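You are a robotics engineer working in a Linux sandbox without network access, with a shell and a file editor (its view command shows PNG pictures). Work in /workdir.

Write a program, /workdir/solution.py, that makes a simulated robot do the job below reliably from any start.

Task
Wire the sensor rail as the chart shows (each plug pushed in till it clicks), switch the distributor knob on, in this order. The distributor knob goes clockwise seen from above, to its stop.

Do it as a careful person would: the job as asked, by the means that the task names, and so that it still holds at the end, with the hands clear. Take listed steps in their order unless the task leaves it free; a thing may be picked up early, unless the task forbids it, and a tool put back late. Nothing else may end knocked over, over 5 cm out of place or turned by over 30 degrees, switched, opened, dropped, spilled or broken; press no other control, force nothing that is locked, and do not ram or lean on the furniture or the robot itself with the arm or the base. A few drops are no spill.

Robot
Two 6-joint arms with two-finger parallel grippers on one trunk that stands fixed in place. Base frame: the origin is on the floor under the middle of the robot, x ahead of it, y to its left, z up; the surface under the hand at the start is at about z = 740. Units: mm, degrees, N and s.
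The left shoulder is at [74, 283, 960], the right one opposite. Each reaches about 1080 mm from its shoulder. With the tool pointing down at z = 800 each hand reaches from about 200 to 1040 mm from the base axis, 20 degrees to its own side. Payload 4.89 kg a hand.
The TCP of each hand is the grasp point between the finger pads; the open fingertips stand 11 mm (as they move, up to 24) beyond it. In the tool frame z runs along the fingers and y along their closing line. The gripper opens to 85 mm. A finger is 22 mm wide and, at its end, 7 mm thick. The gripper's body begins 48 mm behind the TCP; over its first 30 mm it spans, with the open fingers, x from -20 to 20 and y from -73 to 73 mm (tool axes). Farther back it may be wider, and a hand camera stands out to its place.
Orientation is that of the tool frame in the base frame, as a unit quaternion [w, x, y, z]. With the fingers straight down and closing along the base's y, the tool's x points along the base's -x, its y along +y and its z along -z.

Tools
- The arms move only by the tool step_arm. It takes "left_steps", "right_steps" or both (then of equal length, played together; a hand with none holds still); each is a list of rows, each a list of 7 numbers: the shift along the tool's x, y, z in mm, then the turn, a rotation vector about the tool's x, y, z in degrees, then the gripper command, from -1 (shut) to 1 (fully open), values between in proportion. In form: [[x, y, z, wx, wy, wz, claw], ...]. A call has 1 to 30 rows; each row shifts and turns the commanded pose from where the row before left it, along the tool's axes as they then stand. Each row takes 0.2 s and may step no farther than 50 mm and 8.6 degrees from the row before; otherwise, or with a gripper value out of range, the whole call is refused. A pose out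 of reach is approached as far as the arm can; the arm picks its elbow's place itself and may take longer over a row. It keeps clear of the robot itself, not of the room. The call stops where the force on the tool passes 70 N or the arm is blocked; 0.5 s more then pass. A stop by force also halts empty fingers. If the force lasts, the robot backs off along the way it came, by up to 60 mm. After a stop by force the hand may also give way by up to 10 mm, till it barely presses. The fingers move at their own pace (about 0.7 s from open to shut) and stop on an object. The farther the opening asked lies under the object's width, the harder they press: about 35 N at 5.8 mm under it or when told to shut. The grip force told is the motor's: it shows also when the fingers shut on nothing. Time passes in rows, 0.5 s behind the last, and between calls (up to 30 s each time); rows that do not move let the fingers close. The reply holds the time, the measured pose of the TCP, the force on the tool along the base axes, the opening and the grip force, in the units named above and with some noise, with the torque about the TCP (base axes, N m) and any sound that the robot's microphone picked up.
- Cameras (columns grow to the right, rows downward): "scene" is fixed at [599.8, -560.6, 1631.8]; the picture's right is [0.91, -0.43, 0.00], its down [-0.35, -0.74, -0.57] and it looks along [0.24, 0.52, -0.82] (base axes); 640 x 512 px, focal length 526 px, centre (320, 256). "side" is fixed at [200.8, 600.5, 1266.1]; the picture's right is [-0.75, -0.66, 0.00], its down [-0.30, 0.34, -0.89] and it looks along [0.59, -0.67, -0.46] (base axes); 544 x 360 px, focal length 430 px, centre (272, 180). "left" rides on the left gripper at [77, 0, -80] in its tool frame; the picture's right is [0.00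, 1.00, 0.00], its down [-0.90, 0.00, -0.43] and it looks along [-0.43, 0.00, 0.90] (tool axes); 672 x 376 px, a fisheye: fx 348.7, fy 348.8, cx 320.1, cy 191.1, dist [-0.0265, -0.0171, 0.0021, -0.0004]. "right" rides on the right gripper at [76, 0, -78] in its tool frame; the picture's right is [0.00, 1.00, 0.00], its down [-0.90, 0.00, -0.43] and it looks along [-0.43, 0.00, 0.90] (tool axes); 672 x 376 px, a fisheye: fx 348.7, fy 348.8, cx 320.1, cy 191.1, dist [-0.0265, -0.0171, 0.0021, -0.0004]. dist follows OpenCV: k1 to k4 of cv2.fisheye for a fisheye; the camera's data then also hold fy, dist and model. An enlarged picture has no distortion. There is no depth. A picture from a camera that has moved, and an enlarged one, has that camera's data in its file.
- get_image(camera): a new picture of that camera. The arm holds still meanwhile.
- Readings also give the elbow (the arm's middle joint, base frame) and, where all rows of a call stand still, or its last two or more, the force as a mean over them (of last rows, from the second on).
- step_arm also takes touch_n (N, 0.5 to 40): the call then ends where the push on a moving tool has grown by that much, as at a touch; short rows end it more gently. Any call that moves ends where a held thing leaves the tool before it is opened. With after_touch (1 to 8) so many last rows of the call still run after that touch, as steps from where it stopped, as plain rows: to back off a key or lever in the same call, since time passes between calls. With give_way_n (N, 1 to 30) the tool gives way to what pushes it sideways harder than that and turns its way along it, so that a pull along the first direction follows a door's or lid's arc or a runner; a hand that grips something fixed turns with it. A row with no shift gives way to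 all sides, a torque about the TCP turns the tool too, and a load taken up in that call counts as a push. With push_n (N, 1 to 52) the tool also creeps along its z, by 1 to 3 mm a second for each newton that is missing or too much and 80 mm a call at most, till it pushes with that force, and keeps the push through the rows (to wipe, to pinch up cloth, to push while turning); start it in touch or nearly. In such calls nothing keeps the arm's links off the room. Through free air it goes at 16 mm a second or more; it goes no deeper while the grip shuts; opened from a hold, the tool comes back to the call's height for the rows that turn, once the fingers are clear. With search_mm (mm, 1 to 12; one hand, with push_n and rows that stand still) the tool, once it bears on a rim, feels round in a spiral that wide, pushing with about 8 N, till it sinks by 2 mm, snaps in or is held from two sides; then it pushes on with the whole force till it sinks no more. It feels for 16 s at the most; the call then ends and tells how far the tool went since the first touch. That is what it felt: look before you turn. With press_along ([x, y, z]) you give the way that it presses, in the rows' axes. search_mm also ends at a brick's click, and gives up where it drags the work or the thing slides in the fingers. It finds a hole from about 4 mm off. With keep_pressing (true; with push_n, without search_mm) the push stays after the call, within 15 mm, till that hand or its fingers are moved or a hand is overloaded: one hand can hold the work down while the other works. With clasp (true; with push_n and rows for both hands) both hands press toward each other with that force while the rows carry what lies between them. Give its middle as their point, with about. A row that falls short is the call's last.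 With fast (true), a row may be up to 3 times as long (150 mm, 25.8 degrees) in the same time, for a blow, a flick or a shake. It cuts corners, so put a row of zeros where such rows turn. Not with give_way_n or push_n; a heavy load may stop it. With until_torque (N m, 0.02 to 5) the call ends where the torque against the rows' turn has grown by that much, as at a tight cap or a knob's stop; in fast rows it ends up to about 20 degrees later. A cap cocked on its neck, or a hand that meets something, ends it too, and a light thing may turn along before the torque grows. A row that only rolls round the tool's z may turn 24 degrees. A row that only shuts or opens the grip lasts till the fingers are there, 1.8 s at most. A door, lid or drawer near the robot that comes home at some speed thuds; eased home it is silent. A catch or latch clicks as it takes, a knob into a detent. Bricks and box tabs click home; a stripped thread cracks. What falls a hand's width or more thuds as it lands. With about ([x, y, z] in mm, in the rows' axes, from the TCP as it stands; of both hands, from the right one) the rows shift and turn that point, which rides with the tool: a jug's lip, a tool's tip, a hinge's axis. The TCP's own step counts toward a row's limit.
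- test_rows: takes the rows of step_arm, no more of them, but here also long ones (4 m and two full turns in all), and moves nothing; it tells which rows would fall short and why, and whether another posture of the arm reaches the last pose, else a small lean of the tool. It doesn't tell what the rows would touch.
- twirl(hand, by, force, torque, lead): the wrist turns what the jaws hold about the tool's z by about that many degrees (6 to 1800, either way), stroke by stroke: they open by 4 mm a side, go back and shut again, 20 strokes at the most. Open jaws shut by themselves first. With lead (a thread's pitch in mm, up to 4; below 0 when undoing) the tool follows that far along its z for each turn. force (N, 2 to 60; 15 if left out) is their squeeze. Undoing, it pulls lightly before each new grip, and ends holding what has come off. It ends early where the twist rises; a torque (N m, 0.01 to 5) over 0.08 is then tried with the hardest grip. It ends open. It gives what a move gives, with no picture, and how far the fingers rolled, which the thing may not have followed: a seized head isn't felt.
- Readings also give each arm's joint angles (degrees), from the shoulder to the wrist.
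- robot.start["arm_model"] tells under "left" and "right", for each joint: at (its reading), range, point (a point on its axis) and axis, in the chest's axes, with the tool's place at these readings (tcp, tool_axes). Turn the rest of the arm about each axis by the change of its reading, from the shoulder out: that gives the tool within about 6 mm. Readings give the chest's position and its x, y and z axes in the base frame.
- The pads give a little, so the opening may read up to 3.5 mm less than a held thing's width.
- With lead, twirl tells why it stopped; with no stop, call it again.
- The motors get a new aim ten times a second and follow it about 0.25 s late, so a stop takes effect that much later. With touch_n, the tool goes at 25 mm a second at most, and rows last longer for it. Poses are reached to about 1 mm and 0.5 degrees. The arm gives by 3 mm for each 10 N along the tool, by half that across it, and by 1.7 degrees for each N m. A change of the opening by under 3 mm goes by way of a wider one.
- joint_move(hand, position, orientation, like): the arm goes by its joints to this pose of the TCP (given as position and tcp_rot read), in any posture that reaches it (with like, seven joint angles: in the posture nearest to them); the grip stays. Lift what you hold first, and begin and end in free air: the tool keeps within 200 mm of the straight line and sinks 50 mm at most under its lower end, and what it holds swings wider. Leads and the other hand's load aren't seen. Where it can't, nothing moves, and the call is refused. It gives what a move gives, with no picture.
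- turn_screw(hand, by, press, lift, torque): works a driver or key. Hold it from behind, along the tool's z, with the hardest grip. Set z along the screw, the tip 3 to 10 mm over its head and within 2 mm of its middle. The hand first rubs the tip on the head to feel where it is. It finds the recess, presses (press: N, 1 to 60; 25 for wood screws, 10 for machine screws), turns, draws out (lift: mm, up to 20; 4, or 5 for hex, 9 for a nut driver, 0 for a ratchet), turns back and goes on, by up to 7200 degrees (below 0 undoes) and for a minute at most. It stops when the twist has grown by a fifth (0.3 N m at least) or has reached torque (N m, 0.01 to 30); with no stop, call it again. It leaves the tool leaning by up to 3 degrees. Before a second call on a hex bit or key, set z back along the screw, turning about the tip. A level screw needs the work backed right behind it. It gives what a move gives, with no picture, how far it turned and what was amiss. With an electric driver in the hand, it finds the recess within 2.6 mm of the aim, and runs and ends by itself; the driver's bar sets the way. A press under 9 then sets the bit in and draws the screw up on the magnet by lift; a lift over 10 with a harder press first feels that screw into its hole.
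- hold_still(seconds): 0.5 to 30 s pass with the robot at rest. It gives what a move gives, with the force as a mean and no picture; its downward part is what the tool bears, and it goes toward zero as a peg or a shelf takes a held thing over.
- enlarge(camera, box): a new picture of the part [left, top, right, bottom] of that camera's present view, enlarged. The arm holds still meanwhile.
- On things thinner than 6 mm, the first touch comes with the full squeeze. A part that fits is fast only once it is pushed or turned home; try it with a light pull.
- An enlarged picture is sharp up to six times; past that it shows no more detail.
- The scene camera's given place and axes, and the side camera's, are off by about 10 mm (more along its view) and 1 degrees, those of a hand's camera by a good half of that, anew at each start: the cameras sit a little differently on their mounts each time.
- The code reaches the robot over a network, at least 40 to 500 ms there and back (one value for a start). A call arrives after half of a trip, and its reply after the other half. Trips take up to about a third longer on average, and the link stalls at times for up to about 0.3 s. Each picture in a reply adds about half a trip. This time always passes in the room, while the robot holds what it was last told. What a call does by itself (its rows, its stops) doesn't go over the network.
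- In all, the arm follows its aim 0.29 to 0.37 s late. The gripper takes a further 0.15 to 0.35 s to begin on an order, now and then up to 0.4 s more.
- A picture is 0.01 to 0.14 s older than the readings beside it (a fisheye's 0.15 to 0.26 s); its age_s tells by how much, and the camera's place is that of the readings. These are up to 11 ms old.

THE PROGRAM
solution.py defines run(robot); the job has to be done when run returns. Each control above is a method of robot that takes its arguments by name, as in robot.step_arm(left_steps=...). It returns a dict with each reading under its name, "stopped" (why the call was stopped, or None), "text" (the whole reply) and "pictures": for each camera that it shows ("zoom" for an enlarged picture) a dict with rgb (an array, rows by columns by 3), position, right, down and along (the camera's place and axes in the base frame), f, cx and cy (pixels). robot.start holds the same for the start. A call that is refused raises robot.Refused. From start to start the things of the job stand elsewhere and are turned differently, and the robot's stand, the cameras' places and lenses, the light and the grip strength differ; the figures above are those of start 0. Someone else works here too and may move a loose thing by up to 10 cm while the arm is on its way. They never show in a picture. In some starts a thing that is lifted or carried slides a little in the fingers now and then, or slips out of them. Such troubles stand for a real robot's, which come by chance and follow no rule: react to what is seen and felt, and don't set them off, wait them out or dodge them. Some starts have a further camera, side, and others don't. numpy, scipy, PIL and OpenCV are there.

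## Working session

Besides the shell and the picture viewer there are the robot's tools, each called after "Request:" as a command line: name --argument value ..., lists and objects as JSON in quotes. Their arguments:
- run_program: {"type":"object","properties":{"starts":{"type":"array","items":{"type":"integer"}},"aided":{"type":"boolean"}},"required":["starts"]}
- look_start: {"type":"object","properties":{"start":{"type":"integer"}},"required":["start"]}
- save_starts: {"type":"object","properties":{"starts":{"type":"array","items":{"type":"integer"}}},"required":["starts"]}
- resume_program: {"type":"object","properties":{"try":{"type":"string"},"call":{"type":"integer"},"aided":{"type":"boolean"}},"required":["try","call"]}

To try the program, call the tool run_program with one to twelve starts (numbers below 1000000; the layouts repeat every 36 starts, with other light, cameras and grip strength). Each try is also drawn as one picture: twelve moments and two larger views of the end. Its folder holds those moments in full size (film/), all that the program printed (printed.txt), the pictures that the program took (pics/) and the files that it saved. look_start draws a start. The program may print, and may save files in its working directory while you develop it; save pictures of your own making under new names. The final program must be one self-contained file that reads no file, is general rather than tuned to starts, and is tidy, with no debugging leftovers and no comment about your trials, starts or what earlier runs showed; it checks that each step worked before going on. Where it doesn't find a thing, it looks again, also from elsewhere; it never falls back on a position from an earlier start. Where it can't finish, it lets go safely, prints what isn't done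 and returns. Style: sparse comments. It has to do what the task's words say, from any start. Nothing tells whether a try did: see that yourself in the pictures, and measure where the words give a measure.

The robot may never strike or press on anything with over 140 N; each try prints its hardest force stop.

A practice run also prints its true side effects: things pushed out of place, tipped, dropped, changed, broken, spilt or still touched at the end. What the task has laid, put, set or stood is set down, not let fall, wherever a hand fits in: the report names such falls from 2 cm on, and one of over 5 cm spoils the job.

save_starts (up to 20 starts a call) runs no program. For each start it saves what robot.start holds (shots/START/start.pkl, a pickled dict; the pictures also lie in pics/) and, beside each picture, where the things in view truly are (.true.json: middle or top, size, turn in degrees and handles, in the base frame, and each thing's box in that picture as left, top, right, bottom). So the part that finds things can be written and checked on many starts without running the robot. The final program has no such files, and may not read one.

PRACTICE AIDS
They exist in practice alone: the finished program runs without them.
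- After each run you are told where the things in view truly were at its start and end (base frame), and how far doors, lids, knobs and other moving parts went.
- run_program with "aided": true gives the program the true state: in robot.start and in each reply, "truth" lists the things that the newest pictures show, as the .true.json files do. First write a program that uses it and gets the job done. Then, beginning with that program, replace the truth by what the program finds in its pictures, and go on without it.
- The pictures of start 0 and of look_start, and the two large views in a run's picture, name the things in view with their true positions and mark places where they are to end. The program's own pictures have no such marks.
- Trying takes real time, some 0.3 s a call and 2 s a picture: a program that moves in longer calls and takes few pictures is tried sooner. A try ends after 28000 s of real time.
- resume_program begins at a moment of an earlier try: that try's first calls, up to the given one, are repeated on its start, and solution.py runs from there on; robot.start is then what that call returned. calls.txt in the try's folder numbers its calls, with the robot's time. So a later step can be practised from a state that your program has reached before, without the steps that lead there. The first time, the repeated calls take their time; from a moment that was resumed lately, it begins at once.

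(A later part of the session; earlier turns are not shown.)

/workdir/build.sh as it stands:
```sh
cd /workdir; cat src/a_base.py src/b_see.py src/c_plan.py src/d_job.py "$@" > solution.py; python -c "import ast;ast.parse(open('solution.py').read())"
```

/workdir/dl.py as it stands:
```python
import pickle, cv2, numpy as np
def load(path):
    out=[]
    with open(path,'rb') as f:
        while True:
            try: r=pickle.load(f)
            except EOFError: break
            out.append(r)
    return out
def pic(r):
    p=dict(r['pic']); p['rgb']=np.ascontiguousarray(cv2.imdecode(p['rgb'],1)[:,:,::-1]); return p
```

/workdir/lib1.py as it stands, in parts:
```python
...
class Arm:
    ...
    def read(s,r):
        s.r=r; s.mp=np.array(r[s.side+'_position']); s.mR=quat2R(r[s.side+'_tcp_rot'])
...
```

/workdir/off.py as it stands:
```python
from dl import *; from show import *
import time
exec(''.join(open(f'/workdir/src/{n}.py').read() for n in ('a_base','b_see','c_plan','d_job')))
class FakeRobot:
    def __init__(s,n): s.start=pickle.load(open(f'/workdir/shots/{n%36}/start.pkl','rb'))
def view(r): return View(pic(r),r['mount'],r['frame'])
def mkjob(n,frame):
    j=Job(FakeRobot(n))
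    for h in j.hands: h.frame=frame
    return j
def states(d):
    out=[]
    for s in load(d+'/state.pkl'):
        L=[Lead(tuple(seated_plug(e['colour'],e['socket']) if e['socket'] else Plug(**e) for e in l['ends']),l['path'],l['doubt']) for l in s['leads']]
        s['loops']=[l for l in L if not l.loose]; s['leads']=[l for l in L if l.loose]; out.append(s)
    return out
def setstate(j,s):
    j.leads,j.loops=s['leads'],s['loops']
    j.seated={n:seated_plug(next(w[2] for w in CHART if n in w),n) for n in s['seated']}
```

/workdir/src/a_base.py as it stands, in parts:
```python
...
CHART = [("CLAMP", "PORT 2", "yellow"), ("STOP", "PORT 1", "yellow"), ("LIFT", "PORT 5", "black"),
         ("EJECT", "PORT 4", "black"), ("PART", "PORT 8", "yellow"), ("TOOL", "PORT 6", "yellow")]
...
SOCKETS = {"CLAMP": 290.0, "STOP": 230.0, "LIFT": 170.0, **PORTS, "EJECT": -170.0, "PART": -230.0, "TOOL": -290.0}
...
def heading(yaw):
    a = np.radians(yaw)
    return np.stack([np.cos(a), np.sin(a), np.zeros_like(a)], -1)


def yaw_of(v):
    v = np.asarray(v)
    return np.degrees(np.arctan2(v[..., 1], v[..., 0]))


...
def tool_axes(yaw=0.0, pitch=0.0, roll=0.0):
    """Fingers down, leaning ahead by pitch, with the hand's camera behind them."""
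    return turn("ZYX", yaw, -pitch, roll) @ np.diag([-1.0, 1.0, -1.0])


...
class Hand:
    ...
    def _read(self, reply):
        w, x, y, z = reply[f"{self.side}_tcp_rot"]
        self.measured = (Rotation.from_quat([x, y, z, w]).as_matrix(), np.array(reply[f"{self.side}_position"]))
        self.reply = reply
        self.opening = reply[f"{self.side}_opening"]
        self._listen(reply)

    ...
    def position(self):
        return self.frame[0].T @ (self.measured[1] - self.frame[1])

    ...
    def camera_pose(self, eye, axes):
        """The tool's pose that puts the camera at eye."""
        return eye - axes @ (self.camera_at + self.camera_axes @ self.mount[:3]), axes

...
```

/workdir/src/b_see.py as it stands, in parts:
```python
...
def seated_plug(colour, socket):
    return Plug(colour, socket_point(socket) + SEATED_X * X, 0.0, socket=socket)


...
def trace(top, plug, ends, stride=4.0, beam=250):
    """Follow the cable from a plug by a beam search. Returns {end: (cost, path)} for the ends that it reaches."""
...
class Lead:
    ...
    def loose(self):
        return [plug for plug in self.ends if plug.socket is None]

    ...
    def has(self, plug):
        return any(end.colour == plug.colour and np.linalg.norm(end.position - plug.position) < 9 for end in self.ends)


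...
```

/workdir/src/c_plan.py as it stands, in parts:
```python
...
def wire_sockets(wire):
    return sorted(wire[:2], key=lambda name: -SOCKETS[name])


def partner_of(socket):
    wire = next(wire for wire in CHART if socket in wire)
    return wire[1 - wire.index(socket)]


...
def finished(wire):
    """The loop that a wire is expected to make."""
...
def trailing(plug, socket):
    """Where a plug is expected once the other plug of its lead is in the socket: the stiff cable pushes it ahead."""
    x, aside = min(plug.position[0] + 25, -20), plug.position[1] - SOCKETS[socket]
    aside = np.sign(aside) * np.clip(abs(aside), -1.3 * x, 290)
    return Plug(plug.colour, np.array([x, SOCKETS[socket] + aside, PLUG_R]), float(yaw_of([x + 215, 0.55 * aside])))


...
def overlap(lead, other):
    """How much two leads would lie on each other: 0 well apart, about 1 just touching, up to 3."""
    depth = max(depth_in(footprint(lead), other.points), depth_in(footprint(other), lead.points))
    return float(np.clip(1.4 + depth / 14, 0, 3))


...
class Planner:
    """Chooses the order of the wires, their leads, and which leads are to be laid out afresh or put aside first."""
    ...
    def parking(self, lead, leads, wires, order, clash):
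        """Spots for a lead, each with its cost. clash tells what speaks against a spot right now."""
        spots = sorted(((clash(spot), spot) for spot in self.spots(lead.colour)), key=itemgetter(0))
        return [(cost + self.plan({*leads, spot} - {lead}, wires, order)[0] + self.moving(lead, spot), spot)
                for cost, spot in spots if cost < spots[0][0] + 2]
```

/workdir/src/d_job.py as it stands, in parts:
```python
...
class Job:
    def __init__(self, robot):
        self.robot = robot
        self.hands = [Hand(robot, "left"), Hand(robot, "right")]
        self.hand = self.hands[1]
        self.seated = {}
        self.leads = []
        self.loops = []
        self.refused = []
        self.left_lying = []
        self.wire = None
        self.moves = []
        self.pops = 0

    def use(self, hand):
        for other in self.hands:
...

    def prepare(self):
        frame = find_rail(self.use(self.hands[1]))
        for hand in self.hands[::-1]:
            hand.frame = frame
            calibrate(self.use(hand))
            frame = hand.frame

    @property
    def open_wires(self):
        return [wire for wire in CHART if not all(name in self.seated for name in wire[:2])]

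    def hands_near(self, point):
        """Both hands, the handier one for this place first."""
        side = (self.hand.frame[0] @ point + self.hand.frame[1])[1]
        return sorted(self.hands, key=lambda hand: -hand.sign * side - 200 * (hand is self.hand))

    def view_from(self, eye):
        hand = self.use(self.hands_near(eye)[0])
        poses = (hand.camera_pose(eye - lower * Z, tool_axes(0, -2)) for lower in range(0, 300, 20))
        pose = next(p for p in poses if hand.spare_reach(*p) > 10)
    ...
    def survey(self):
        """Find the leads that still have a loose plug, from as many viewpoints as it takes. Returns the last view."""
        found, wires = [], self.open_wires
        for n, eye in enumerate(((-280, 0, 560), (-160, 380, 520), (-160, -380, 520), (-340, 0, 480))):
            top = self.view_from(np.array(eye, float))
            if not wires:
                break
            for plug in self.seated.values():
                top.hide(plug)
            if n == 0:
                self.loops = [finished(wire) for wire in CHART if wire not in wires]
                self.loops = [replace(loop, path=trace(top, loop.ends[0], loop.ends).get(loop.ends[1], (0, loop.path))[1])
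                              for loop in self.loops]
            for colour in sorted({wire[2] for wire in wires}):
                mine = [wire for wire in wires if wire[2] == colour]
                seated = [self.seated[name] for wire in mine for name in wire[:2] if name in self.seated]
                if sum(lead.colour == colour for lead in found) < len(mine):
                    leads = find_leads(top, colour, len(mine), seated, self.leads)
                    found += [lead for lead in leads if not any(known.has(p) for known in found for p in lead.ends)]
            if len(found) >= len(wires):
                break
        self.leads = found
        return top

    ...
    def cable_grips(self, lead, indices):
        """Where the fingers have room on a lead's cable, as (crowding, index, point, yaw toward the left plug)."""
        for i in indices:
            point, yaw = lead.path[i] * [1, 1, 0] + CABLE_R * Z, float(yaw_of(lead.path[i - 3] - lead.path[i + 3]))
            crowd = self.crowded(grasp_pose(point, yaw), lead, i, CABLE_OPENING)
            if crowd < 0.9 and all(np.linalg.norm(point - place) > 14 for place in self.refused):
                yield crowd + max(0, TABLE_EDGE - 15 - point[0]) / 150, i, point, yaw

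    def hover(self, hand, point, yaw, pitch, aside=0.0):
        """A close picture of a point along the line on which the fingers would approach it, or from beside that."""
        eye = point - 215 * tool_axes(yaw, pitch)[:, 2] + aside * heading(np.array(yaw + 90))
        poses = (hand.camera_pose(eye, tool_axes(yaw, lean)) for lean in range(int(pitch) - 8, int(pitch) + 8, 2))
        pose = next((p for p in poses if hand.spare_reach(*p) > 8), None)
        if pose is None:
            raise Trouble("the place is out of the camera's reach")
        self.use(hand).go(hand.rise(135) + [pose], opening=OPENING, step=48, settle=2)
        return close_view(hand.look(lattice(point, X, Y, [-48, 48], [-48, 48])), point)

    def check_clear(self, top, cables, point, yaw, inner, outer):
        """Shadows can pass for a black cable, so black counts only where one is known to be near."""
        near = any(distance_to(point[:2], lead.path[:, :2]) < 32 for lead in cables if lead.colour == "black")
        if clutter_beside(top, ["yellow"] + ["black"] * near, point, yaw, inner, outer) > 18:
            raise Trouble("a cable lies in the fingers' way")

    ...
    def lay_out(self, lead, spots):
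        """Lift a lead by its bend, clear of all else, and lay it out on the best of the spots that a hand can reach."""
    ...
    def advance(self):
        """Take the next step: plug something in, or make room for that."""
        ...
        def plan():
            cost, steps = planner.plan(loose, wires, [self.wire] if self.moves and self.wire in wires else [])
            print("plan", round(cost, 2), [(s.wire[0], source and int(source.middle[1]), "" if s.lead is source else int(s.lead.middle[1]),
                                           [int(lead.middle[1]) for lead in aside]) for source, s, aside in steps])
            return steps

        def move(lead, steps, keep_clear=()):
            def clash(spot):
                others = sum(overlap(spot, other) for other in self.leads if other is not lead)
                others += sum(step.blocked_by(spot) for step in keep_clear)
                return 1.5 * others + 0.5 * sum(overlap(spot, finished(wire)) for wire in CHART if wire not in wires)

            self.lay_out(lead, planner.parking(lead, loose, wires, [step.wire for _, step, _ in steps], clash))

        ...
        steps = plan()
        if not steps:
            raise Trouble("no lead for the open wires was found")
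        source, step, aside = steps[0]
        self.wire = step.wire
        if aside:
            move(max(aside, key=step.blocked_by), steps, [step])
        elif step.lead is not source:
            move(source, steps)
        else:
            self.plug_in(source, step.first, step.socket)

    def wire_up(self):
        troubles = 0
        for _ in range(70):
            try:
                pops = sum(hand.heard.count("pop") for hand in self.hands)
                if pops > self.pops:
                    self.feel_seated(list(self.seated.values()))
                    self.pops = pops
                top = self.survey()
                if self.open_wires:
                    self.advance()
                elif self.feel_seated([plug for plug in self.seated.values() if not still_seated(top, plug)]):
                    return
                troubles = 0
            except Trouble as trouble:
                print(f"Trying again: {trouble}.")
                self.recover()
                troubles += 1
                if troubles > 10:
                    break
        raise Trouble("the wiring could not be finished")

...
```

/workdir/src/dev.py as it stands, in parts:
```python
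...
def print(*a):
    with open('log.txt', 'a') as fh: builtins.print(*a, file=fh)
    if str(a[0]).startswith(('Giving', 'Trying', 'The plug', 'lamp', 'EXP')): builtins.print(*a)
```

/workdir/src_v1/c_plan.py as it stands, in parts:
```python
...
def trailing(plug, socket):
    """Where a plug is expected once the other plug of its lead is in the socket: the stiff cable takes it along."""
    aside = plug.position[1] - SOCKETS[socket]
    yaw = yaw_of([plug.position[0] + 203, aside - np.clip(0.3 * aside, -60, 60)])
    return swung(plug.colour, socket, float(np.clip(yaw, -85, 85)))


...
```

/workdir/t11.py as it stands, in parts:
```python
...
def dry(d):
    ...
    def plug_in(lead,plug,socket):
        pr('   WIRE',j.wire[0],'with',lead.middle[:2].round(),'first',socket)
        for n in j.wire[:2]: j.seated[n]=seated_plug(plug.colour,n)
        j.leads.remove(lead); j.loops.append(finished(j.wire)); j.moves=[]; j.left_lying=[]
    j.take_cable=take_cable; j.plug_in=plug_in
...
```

View /workdir/v/a.png

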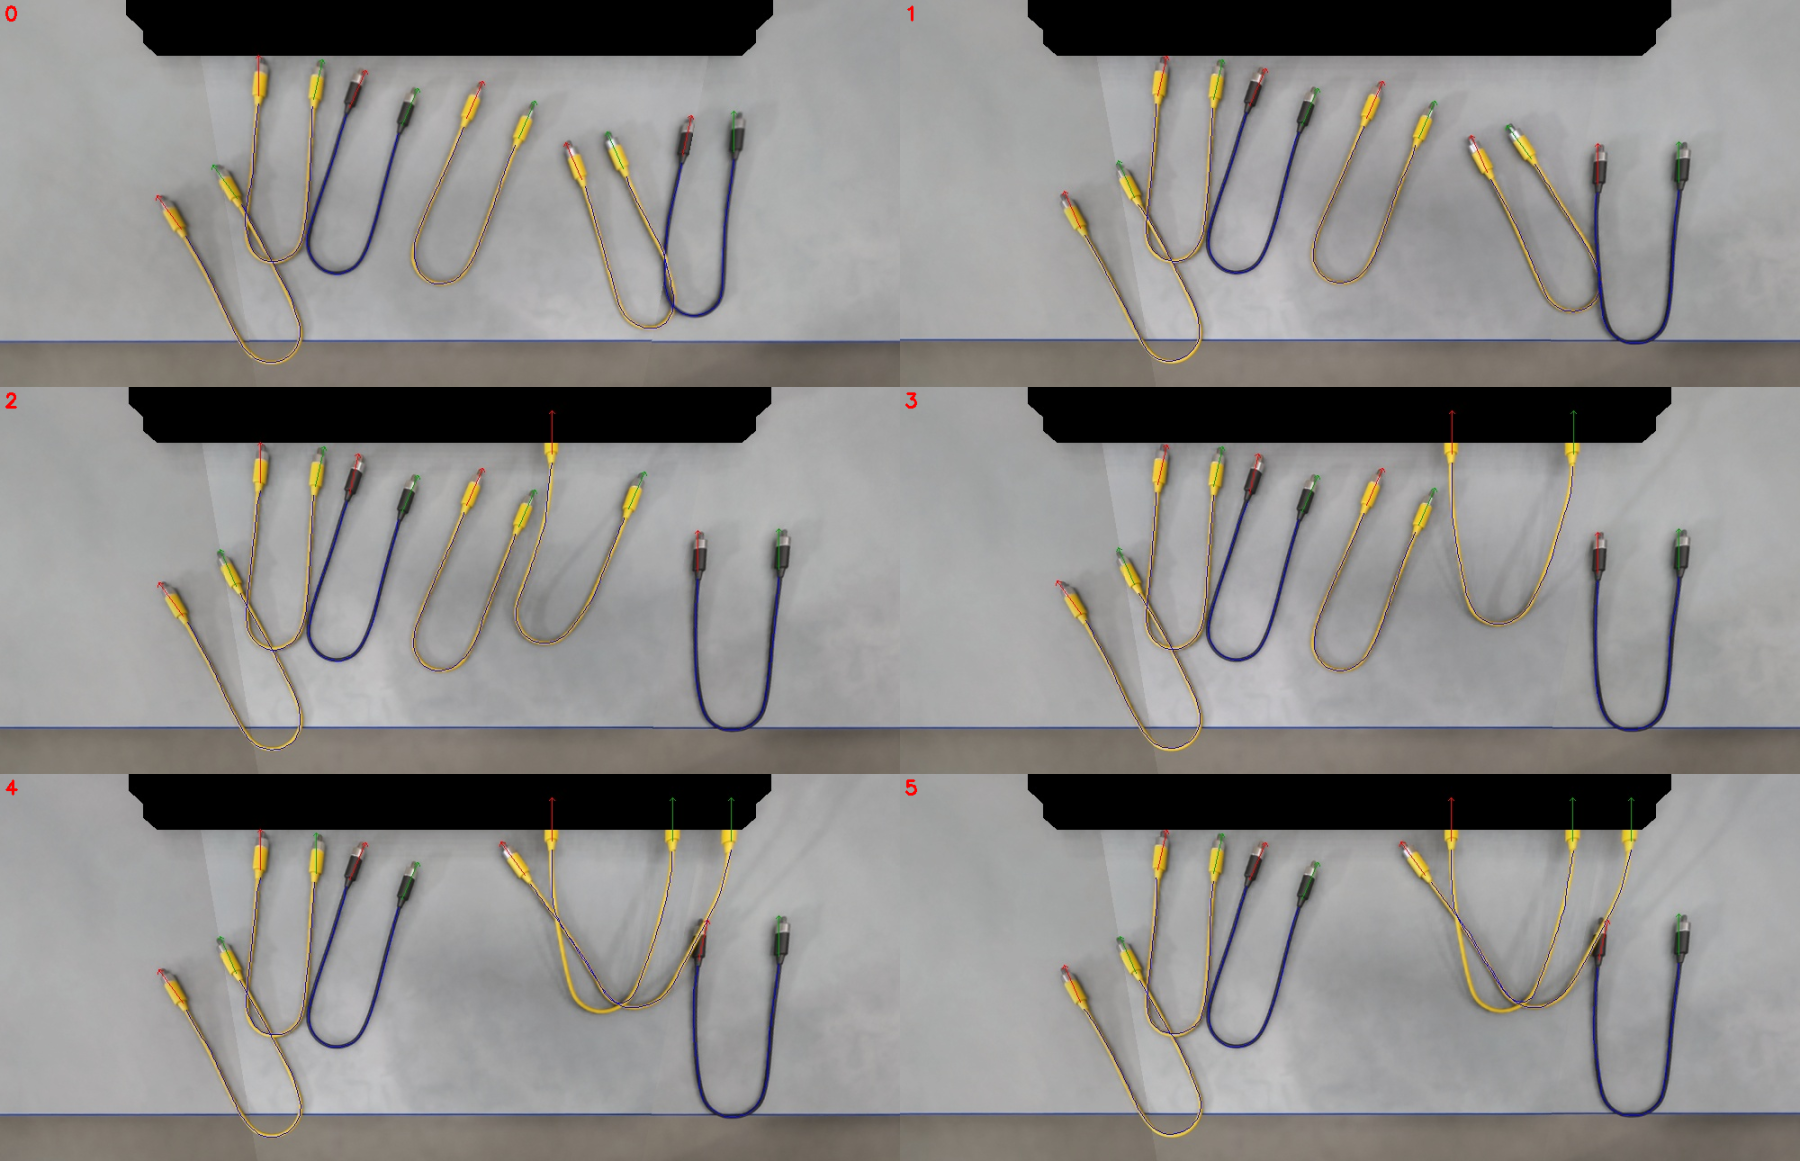

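```bash
cd /workdir; cat > t14.py <<'E'
from off import *
import glob
rows=[]
for d in sorted(glob.glob('runs/01[1458]_start*')+glob.glob('runs/019*')+glob.glob('runs/02*')):
    try: S=states(d)
    except Exception: continue
    for a,b in itertools.pairwise(S):
        new=set(b['seated'])-set(a['seated'])
        if len(new)!=1: continue
        s=new.pop()
        if partner_of(s) in a['seated']: continue
        wire=next(w for w in CHART if s in w); k=wire_sockets(wire).index(s)
        half=[l for l in b['leads'] if len(l.loose)==1]
        gone=[l for l in a['leads'] if not any(m.has(l.ends[0]) and m.has(l.ends[1]) for m in b['leads']) and l.colour==wire[2]]
        if len(half)!=1 or len(gone)!=1: continue
        p0,f0,p1=gone[0].ends[1-k],gone[0].ends[k],half[0].loose[0]; sg=2*k-1; y=SOCKETS[s]
        e=trailing(p0,s)
        rows.append((round(sg*(p0.position[1]-y)),round(p0.position[0]),round(sg*p0.yaw),'first',round(sg*(f0.position[1]-y)),round(f0.position[0]),'->',round(sg*(p1.position[1]-y)),round(p1.position[0]),round(sg*p1.yaw),'model',round(sg*(e.position[1]-y)),round(e.position[0]),round(sg*e.yaw),len(a['loops']),d[5:]))
for r in sorted(rows): print(*r)
E
python t14.py
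```

```text
53 -54 12 first -6 -38 -> 31 -28 -12 model 53 -29 9 0 018_start19
64 -96 -12 first -1 -94 -> 53 -32 0 model 92 -71 19 2 014_start0
65 -34 -12 first 5 -48 -> 74 -24 0 model 65 -20 10 0 018_start4
68 -96 -12 first -30 -98 -> 78 -66 12 model 92 -71 19 1 015_start13
68 -55 36 first 16 -21 -> 78 -46 12 model 68 -30 11 0 015_start1
69 -48 0 first 7 -54 -> 61 -34 0 model 69 -23 11 0 015_start13
70 -46 12 first 8 -36 -> 34 -19 -12 model 70 -21 11 0 011_start26
71 -28 0 first 7 -26 -> 69 -26 0 model 71 -20 11 2 011_start2
78 -96 0 first -8 -96 -> 100 -67 24 model 92 -71 19 0 014_start0
79 -102 0 first -16 -98 -> 101 -75 24 model 100 -77 22 3 015_start13
83 -96 0 first -11 -94 -> 87 -63 24 model 92 -71 19 1 018_start30
85 -103 -36 first 40 -116 -> 100 -61 24 model 101 -78 22 0 018_start16
87 -138 12 first 31 -120 -> 266 -246 108 model 147 -113 38 1 014_start0
91 -104 -24 first 37 -164 -> 109 -69 24 model 103 -79 23 2 015_start18
91 -102 -24 first 37 -164 -> 107 -69 24 model 101 -77 22 0 011_start18
91 -92 0 first 0 -100 -> 105 -75 24 model 91 -67 19 4 018_start24
92 -169 48 first 36 -119 -> 110 -110 48 model 187 -144 56 0 018_start18
96 -171 48 first 28 -101 -> 114 -125 48 model 190 -146 57 0 015_start18
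96 -120 -12 first 40 -138 -> 178 -80 48 model 123 -95 30 0 011_start0
96 -100 0 first -7 -94 -> 119 -93 36 model 97 -75 21 3 018_start24
100 -51 24 first 43 -23 -> 98 -49 24 model 100 -26 16 2 018_start30
102 -51 12 first 42 -33 -> 59 -23 0 model 102 -26 16 2 015_start13
111 -24 0 first 49 -24 -> 108 -21 12 model 111 -20 17 3 018_start19
116 -114 -84 first 110 -141 -> 108 -9 -60 model 116 -89 27 3 011_start26
140 -147 -36 first 88 -180 -> 150 -108 48 model 158 -122 43 0 018_start24
154 -155 36 first 100 -123 -> 147 -136 60 model 169 -130 47 0 011_start2
157 -100 12 first 43 -96 -> 157 -97 36 model 157 -75 32 0 014_start18
159 -17 -36 first 92 -139 -> 170 -10 -48 model 159 -20 24 3 011_start2
161 -126 0 first 78 -126 -> 161 -122 48 model 161 -101 38 3 018_start30
162 -98 0 first 59 -96 -> 203 -109 36 model 162 -73 32 4 018_start4
164 -211 48 first 86 -180 -> 137 -190 108 model 242 -186 78 5 011_start0
171 -76 12 first 110 -64 -> 167 -67 36 model 171 -51 30 3 015_start7
172 -148 0 first 78 -142 -> 182 -127 48 model 172 -123 46 4 015_start1
179 -119 36 first 131 -73 -> 204 -82 48 model 179 -94 39 2 011_start0
180 -102 0 first 57 -100 -> 224 -118 48 model 180 -77 36 4 018_start19
181 -66 -12 first 121 -78 -> 169 -63 36 model 181 -41 30 1 015_start7
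186 -144 0 first 82 -146 -> 136 -96 24 model 186 -119 47 3 014_start0
195 -124 -12 first 135 -136 -> 176 -108 48 model 195 -99 43 0 018_start30
197 -124 -12 first 126 -128 -> 192 -116 48 model 197 -99 43 2 018_start24
202 -128 0 first 147 -126 -> 210 -112 48 model 202 -103 45 2 018_start19
205 -26 -12 first 145 -56 -> 181 -25 36 model 205 -20 30 3 018_start18
205 -24 -12 first 147 -56 -> 183 -25 36 model 205 -20 30 3 015_start18
207 -24 -12 first 147 -56 -> 198 -23 24 model 207 -20 30 2 011_start18
224 -178 12 first 123 -186 -> 190 -142 60 model 224 -153 63 5 018_start4
236 -186 36 first 174 -153 -> 198 -114 60 model 236 -161 68 5 018_start19
256 -94 12 first 195 -86 -> 233 -74 48 model 256 -69 44 5 011_start2
258 -70 0 first 204 -88 -> 229 -58 48 model 258 -45 40 2 015_start1
261 -160 24 first 206 -132 -> 220 -104 60 model 261 -135 61 4 011_start26
264 -57 -24 first 206 -79 -> 217 -39 36 model 264 -32 38 1 018_start16
268 -120 -24 first 210 -142 -> 223 -103 36 model 268 -95 51 1 018_start4
270 -40 -12 first 211 -58 -> 285 -24 48 model 270 -20 37 2 011_start26
271 -94 0 first 176 -98 -> 269 -99 60 model 271 -69 46 5 014_start0
276 -150 0 first 214 -148 -> 284 -157 72 model 276 -125 59 1 011_start2
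277 -92 0 first 190 -100 -> 244 -69 60 model 277 -67 46 5 015_start1
281 -132 0 first 191 -132 -> 248 -119 72 model 281 -107 55 5 018_start24
281 -121 -36 first 223 -147 -> 228 -102 48 model 281 -96 52 1 018_start19
282 -144 0 first 200 -144 -> 259 -131 72 model 282 -119 58 4 015_start13
282 -35 -36 first 232 -73 -> 216 -19 36 model 282 -20 39 1 011_start0
284 -146 -12 first 223 -146 -> 266 -112 60 model 284 -121 59 5 015_start7
285 -140 0 first 207 -146 -> 262 -135 72 model 285 -115 57 2 015_start7
285 -128 12 first 223 -122 -> 260 -108 48 model 285 -103 54 1 011_start26
285 -124 12 first 159 -82 -> 263 -120 60 model 285 -99 53 3 018_start4
286 -142 12 first 233 -116 -> 264 -133 72 model 286 -117 58 1 015_start1
292 -166 24 first 246 -158 -> 241 -158 60 model 290 -141 65 4 011_start0
292 -126 0 first 228 -126 -> 152 -21 24 model 290 -101 54 1 018_start24
296 -62 12 first 236 -49 -> 233 -60 48 model 290 -37 42 4 018_start30
298 -96 -12 first 214 -114 -> 260 -98 60 model 290 -71 48 1 015_start18
302 -86 -12 first 201 -108 -> 260 -91 60 model 290 -61 46 1 018_start18
303 -100 0 first 219 -98 -> 278 -96 60 model 290 -75 49 4 014_start0
315 -132 0 first 210 -122 -> 286 -125 72 model 290 -107 56 5 018_start30
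338 -90 -12 first 277 -98 -> 245 -74 48 model 290 -65 47 4 018_start18
343 -90 0 first 282 -96 -> 236 -102 60 model 290 -65 47 4 015_start18
351 -122 -24 first 293 -146 -> 280 -109 72 model 290 -97 54 4 015_start7
371 -21 -24 first 309 -88 -> 296 -98 60 model 290 -20 39 4 011_start2
406 -204 36 first 198 -197 -> 272 -192 84 model 290 -179 77 5 015_start13
455 -110 12 first 350 -88 -> 284 -143 72 model 290 -85 51 5 018_start18
524 -5 -24 first 461 -89 -> 294 -161 96 model 290 -20 39 5 011_start26
```

```bash
cd /workdir; python - <<'E'
def sub(p,pairs):
    s=open(p).read()
    for a,b in pairs:
        assert s.count(a)==1,(a,s.count(a))
        s=s.replace(a,b)
    open(p,'w').write(s)
sub('src/c_plan.py',[('''    x, aside = min(plug.position[0] + 25, -20), plug.position[1] - SOCKETS[socket]
    aside = np.sign(aside) * np.clip(abs(aside), -1.3 * x, 290)
''','''    aside = plug.position[1] - SOCKETS[socket]
    x = min(plug.position[0] + 22, np.interp(abs(aside), [290, 380], [-20, -100]))
    aside = np.sign(aside) * max(np.interp(abs(aside), [0, 170, 260, 320, 450], [0, 170, 230, 260, 285]), -1.1 * x)
'''),
("yaw_of([x + 215, 0.55 * aside])","yaw_of([x + 205, 0.65 * aside])"),
('''        spots = sorted(((clash(spot), spot) for spot in self.spots(lead.colour)), key=itemgetter(0))
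''','''        spots = [spot for spot in self.spots(lead.colour) if self.lifters(lead) & self.layers(spot)]
        spots = sorted(((clash(spot), spot) for spot in spots), key=itemgetter(0))
''')])
sub('src/d_job.py',[("        self.loops = []\n",""),
("        self.pops = 0\n","        self.pops = 0\n        self.setbacks = 0\n"),
('''    def hands_near(self''','''    @property
    def loops(self):
        return [finished(wire) for wire in CHART if wire not in self.open_wires]

    def hands_near(self'''),
('''        for n, eye in enumerate(((-280, 0, 560), (-160, 380, 520), (-160, -380, 520), (-340, 0, 480))):''','''        for eye in ((-280, 0, 560), (-160, 380, 520), (-160, -380, 520), (-340, 0, 480)):'''),
('''            if n == 0:
                self.loops = [finished(wire) for wire in CHART if wire not in wires]
                self.loops = [replace(loop, path=trace(top, loop.ends[0], loop.ends).get(loop.ends[1], (0, loop.path))[1])
                              for loop in self.loops]
''',''),
("if crowd < 0.9 and all(","if crowd < 0.9 + 0.06 * self.setbacks and all("),
("point, yaw, inner, outer) > 18:","point, yaw, inner, outer) > 18 * max(1, self.setbacks - 4):"),
('''        eye = point - 215 * tool_axes(yaw, pitch)[:, 2] + aside * heading(np.array(yaw + 90))
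        poses = (hand.camera_pose(eye, tool_axes(yaw, lean)) for lean in range(int(pitch) - 8, int(pitch) + 8, 2))
''','''        point_aside = point + aside * heading(np.array(yaw + 90))
        poses = (hand.camera_pose(point_aside - 215 * tool_axes(yaw, pitch + more)[:, 2], tool_axes(yaw, pitch + more + lean))
                 for more in (0, 7, 14, -7) for lean in range(-8, 8, 2))
'''),
('''        def move(lead, steps, keep_clear=()):
            def clash(spot):
                others = sum(overlap(spot, other) for other in self.leads if other is not lead)
''','''        def move(lead, steps, keep_clear=(), goal=None):
            def clash(spot):
                others = sum(overlap(spot, other) for other in self.leads if other is not lead)
                others += 3 * (goal is not None and not planner.lifters(spot) & planner.layers(goal))
'''),
("            move(source, steps)","            move(source, steps, goal=step.lead)"),
("        troubles = 0\n        for _ in range(70):","        for _ in range(80):"),
("                troubles = 0\n","                self.setbacks = 0\n"),
("                troubles += 1\n                if troubles > 10:","                self.setbacks += 1\n                if self.setbacks > 14:"),
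])
sub('off.py',[("j.leads,j.loops=s['leads'],s['loops']","j.leads=s['leads']")])
sub('t11.py',[("j.loops.append(finished(j.wire)); ","")])
E
cat > t15.py <<'E'
# what would advance() do at a logged state?
from off import *
import sys
class Done(Exception): pass
for a in sys.argv[1:]:
    d,n=a.split(':'); S=states(d); fr=[r for r in load(d+'/log.pkl') if r['tag']=='view_from'][0]['frame']
    j=mkjob(int(d.split('start')[1]),fr); setstate(j,S[int(n)])
    def stop(*a): raise Done
    j.take_cable=j.take_plug=stop
    print('##',a)
    try: j.advance()
    except Done: pass
    except Trouble as e: print('!!',e)
E
python t15.py runs/018_start16:{3,4} runs/018_start4:11 runs/018_start19:14 runs/015_start18:{16,20}
```

```text
## runs/018_start16:3
plan 6.27 [('TOOL', -23, -39, []), ('EJECT', -317, -19, []), ('LIFT', 101, '', [186]), ('STOP', 236, '', []), ('CLAMP', 186, 300, [])]
relay yellow [-145.  -23.] at 0 -> [-317.  -42.]
## runs/018_start16:4
drag yellow [-39. -73.   7.] 36 at 132 -> [-138.  -71.    7.] 70
## runs/018_start4:11
plan 3.53 [('LIFT', -343, 100, []), ('STOP', 283, '', [])]
relay black [ -87. -343.] at 0 -> [-287. -362.]
## runs/018_start19:14
plan 3.23 [('LIFT', -429, 100, []), ('STOP', 264, '', [])]
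relay black [-184. -429.] at 0 -> [-287. -362.]
## runs/015_start18:16
drag black [-102. -221.    7.] -60 at 124 -> [-236. -212.    7.] -100
## runs/015_start18:20
plan 3.49 [('TOOL', -416, '', [])]
plug yellow [-168. -527.    7.] -60 -> TOOL
```

```bash
cd /workdir; sed -i 's/others += 3 \* (goal is not None/others += 9 * (goal is not None/' src/d_job.py; python t15.py runs/018_start4:11 runs/018_start19:14
cat > mkresume.py <<'E'
# usage: mkresume.py runs/NNN_startS n  -> src/x_resume.py, prints the call number just before survey n
from off import *
import sys,re,base64,zlib
d,n=sys.argv[1],int(sys.argv[2]); S=states(d); L=load(d+'/log.pkl'); s=int(d.split('start')[1])
st=pickle.load(open(f'shots/{s%36}/start.pkl','rb'))
rec={side:[r for r in L if r['side']==side][-1] for side in ('left','right')}
hands={}
for side in rec:
    h=Hand(FakeRobot(s),side); r=[r for r in L if r['side']==side and r['tag']=='find_rail' or r['side']==side and r['tag']=='calibrate'][0]
    hands[side]=dict(mount=rec[side]['mount'],frame=rec[side]['frame'])
small={k:v for k,v in st.items() if k not in('pictures','truth')}
small['pictures']={k:dict(st['pictures'][k],rgb=np.zeros_like(st['pictures'][k]['rgb'])) for k in ('left','right')}
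blob=base64.b64encode(zlib.compress(pickle.dumps((small,hands,S[n]['seated'])))).decode()
open('src/x_resume.py','w').write('''
import base64, zlib
_START, _HANDS, _SEATED = pickle.loads(zlib.decompress(base64.b64decode("%s")))
_init = Job.__init__
def _resumed_init(self, robot):
    robot.start = _START; _init(self, robot)
    now = robot.hold_still(seconds=0.5)
    for h in self.hands:
        h._read(now); h.aim = h.measured; h.mount, h.frame = _HANDS[h.side]['mount'], _HANDS[h.side]['frame']
    self.seated = {n: seated_plug(next(w[2] for w in CHART if n in w), n) for n in _SEATED}
Job.__init__ = _resumed_init; Job.prepare = lambda self: None
'''%blob)
t=S[n]['clock']; print(t,[l[:80] for l in open(d+'/calls.txt') if re.search(r'\b%d\.\d'%int(t),l)][:3])
E
python mkresume.py runs/018_start16 4; head -3 runs/018_start16/calls.txt | cut -c1-100
```

```text
## runs/018_start4:11
plan 3.53 [('LIFT', -343, 100, []), ('STOP', 283, '', [])]
relay black [ -87. -343.] at 0 -> [-287. -362.]
## runs/018_start19:14
plan 3.23 [('LIFT', -429, 100, []), ('STOP', 264, '', [])]
relay black [-184. -429.] at 0 -> [-287. -362.]
272.4 ['114 272.4 s step_arm\n', '115 272.5 s enlarge\n', '116 272.6 s enlarge\n']
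1 2.9 s step_arm
2 5.0 s step_arm
3 5.0 s get_image
```

```bash
cd /workdir; sed -n '/def advance/,/def wire_up/p' src/d_job.py; python - <<'E'
from off import *
d='runs/018_start4'; S=states(d); fr=[r for r in load(d+'/log.pkl') if r['tag']=='view_from'][0]['frame']
j=mkjob(4,fr); setstate(j,S[11])
P=Planner(j.hands,j.hand_for,j.can_lift,[])
c,steps=P.plan(j.leads,j.open_wires); src,step,_=steps[0]
print([h.side for h in P.lifters(src)],[h.side for h in P.layers(step.lead)],P.moving(src,step.lead),[round(overlap(step.lead,l),1) for l in j.loops])
E
```

```text
    def advance(self):
        """Take the next step: plug something in, or make room for that."""
        planner = Planner(self.hands, self.hand_for, self.can_lift, self.moves)
        loose = [lead for lead in self.leads if len(lead.loose) == 2]
        begun = [lead for lead in self.leads if len(lead.loose) == 1]
        wires = [wire for wire in self.open_wires if not any(name in self.seated for name in wire[:2])]

        def plan():
            cost, steps = planner.plan(loose, wires, [self.wire] if self.moves and self.wire in wires else [])
            print("plan", round(cost, 2), [(s.wire[0], source and int(source.middle[1]), "" if s.lead is source else int(s.lead.middle[1]),
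                                           [int(lead.middle[1]) for lead in aside]) for source, s, aside in steps])
            return steps

        def move(lead, steps, keep_clear=(), goal=None):
            def clash(spot):
                others = sum(overlap(spot, other) for other in self.leads if other is not lead)
                others += 9 * (goal is not None and not planner.lifters(spot) & planner.layers(goal))
                others += sum(step.blocked_by(spot) for step in keep_clear)
                return 1.5 * others + 0.5 * sum(overlap(spot, finished(wire)) for wire in CHART if wire not in wires)

            self.lay_out(lead, planner.parking(lead, loose, wires, [step.wire for _, step, _ in steps], clash))

        if begun:
            lead, plug = begun[0], begun[0].loose[0]
            socket = partner_of(next(end.socket for end in lead.ends if end.socket))
            free = self.hand_for(plug, socket) and self.crowded(usual_grasp(plug), lead, lead.index_of(plug), OPENING, plug) < 1.0
            in_way = [other for other in loose if planner.lifters(other) and crowded_by(plug, other) > (0.75 if free else 0.3)]
            if in_way and len(self.moves) < 3:
                move(in_way[0], plan())
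            elif free:
                self.plug_in(lead, plug, socket)
            else:
                self.drag(lead, plug, socket)
            return
        steps = plan()
        if not steps:
            raise Trouble("no lead for the open wires was found")
        source, step, aside = steps[0]
        self.wire = step.wire
        if aside:
            move(max(aside, key=step.blocked_by), steps, [step])
        elif step.lead is not source:
            move(source, steps, goal=step.lead)
        else:
            self.plug_in(source, step.first, step.socket)

    def wire_up(self):
['right'] ['right', 'left'] 1.377288174736393 [3.0, 0.0, 0.0, 0.0]
```

```bash
cd /workdir; python - <<'E'
p='src/d_job.py'; s=open(p).read()
a=s.index("            def clash(spot):"); b=s.index("            self.lay_out(lead, planner.parking")
s=s[:a]+'''            def clash(spot):
                others = 1.5 * sum(overlap(spot, other) for other in self.leads if other is not lead)
                if goal:
                    return others + 12 * (not planner.lifters(spot) & planner.layers(goal))
                return others + 1.5 * sum(step.blocked_by(spot) for step in keep_clear) + 0.5 * sum(overlap(spot, loop) for loop in self.loops)

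'''+s[b:]
open(p,'w').write(s)
E
python t15.py runs/018_start4:11 runs/018_start19:14 runs/011_start26:0; ./build.sh src/dev.py
```

```text
## runs/018_start4:11
plan 3.53 [('LIFT', -343, 100, []), ('STOP', 283, '', [])]
relay black [ -87. -343.] at 0 -> [-287.   98.]
## runs/018_start19:14
plan 3.23 [('LIFT', -429, 100, []), ('STOP', 264, '', [])]
relay black [-184. -429.] at 0 -> [-287.   98.]
## runs/011_start26:0
plan 5.65 [('PART', -205, '', []), ('TOOL', -46, '', []), ('EJECT', 94, 20, []), ('STOP', 157, '', []), ('LIFT', -377, 120, []), ('CLAMP', 270, '', [])]
plug yellow [ -36. -222.    7.] 12 -> PART
```

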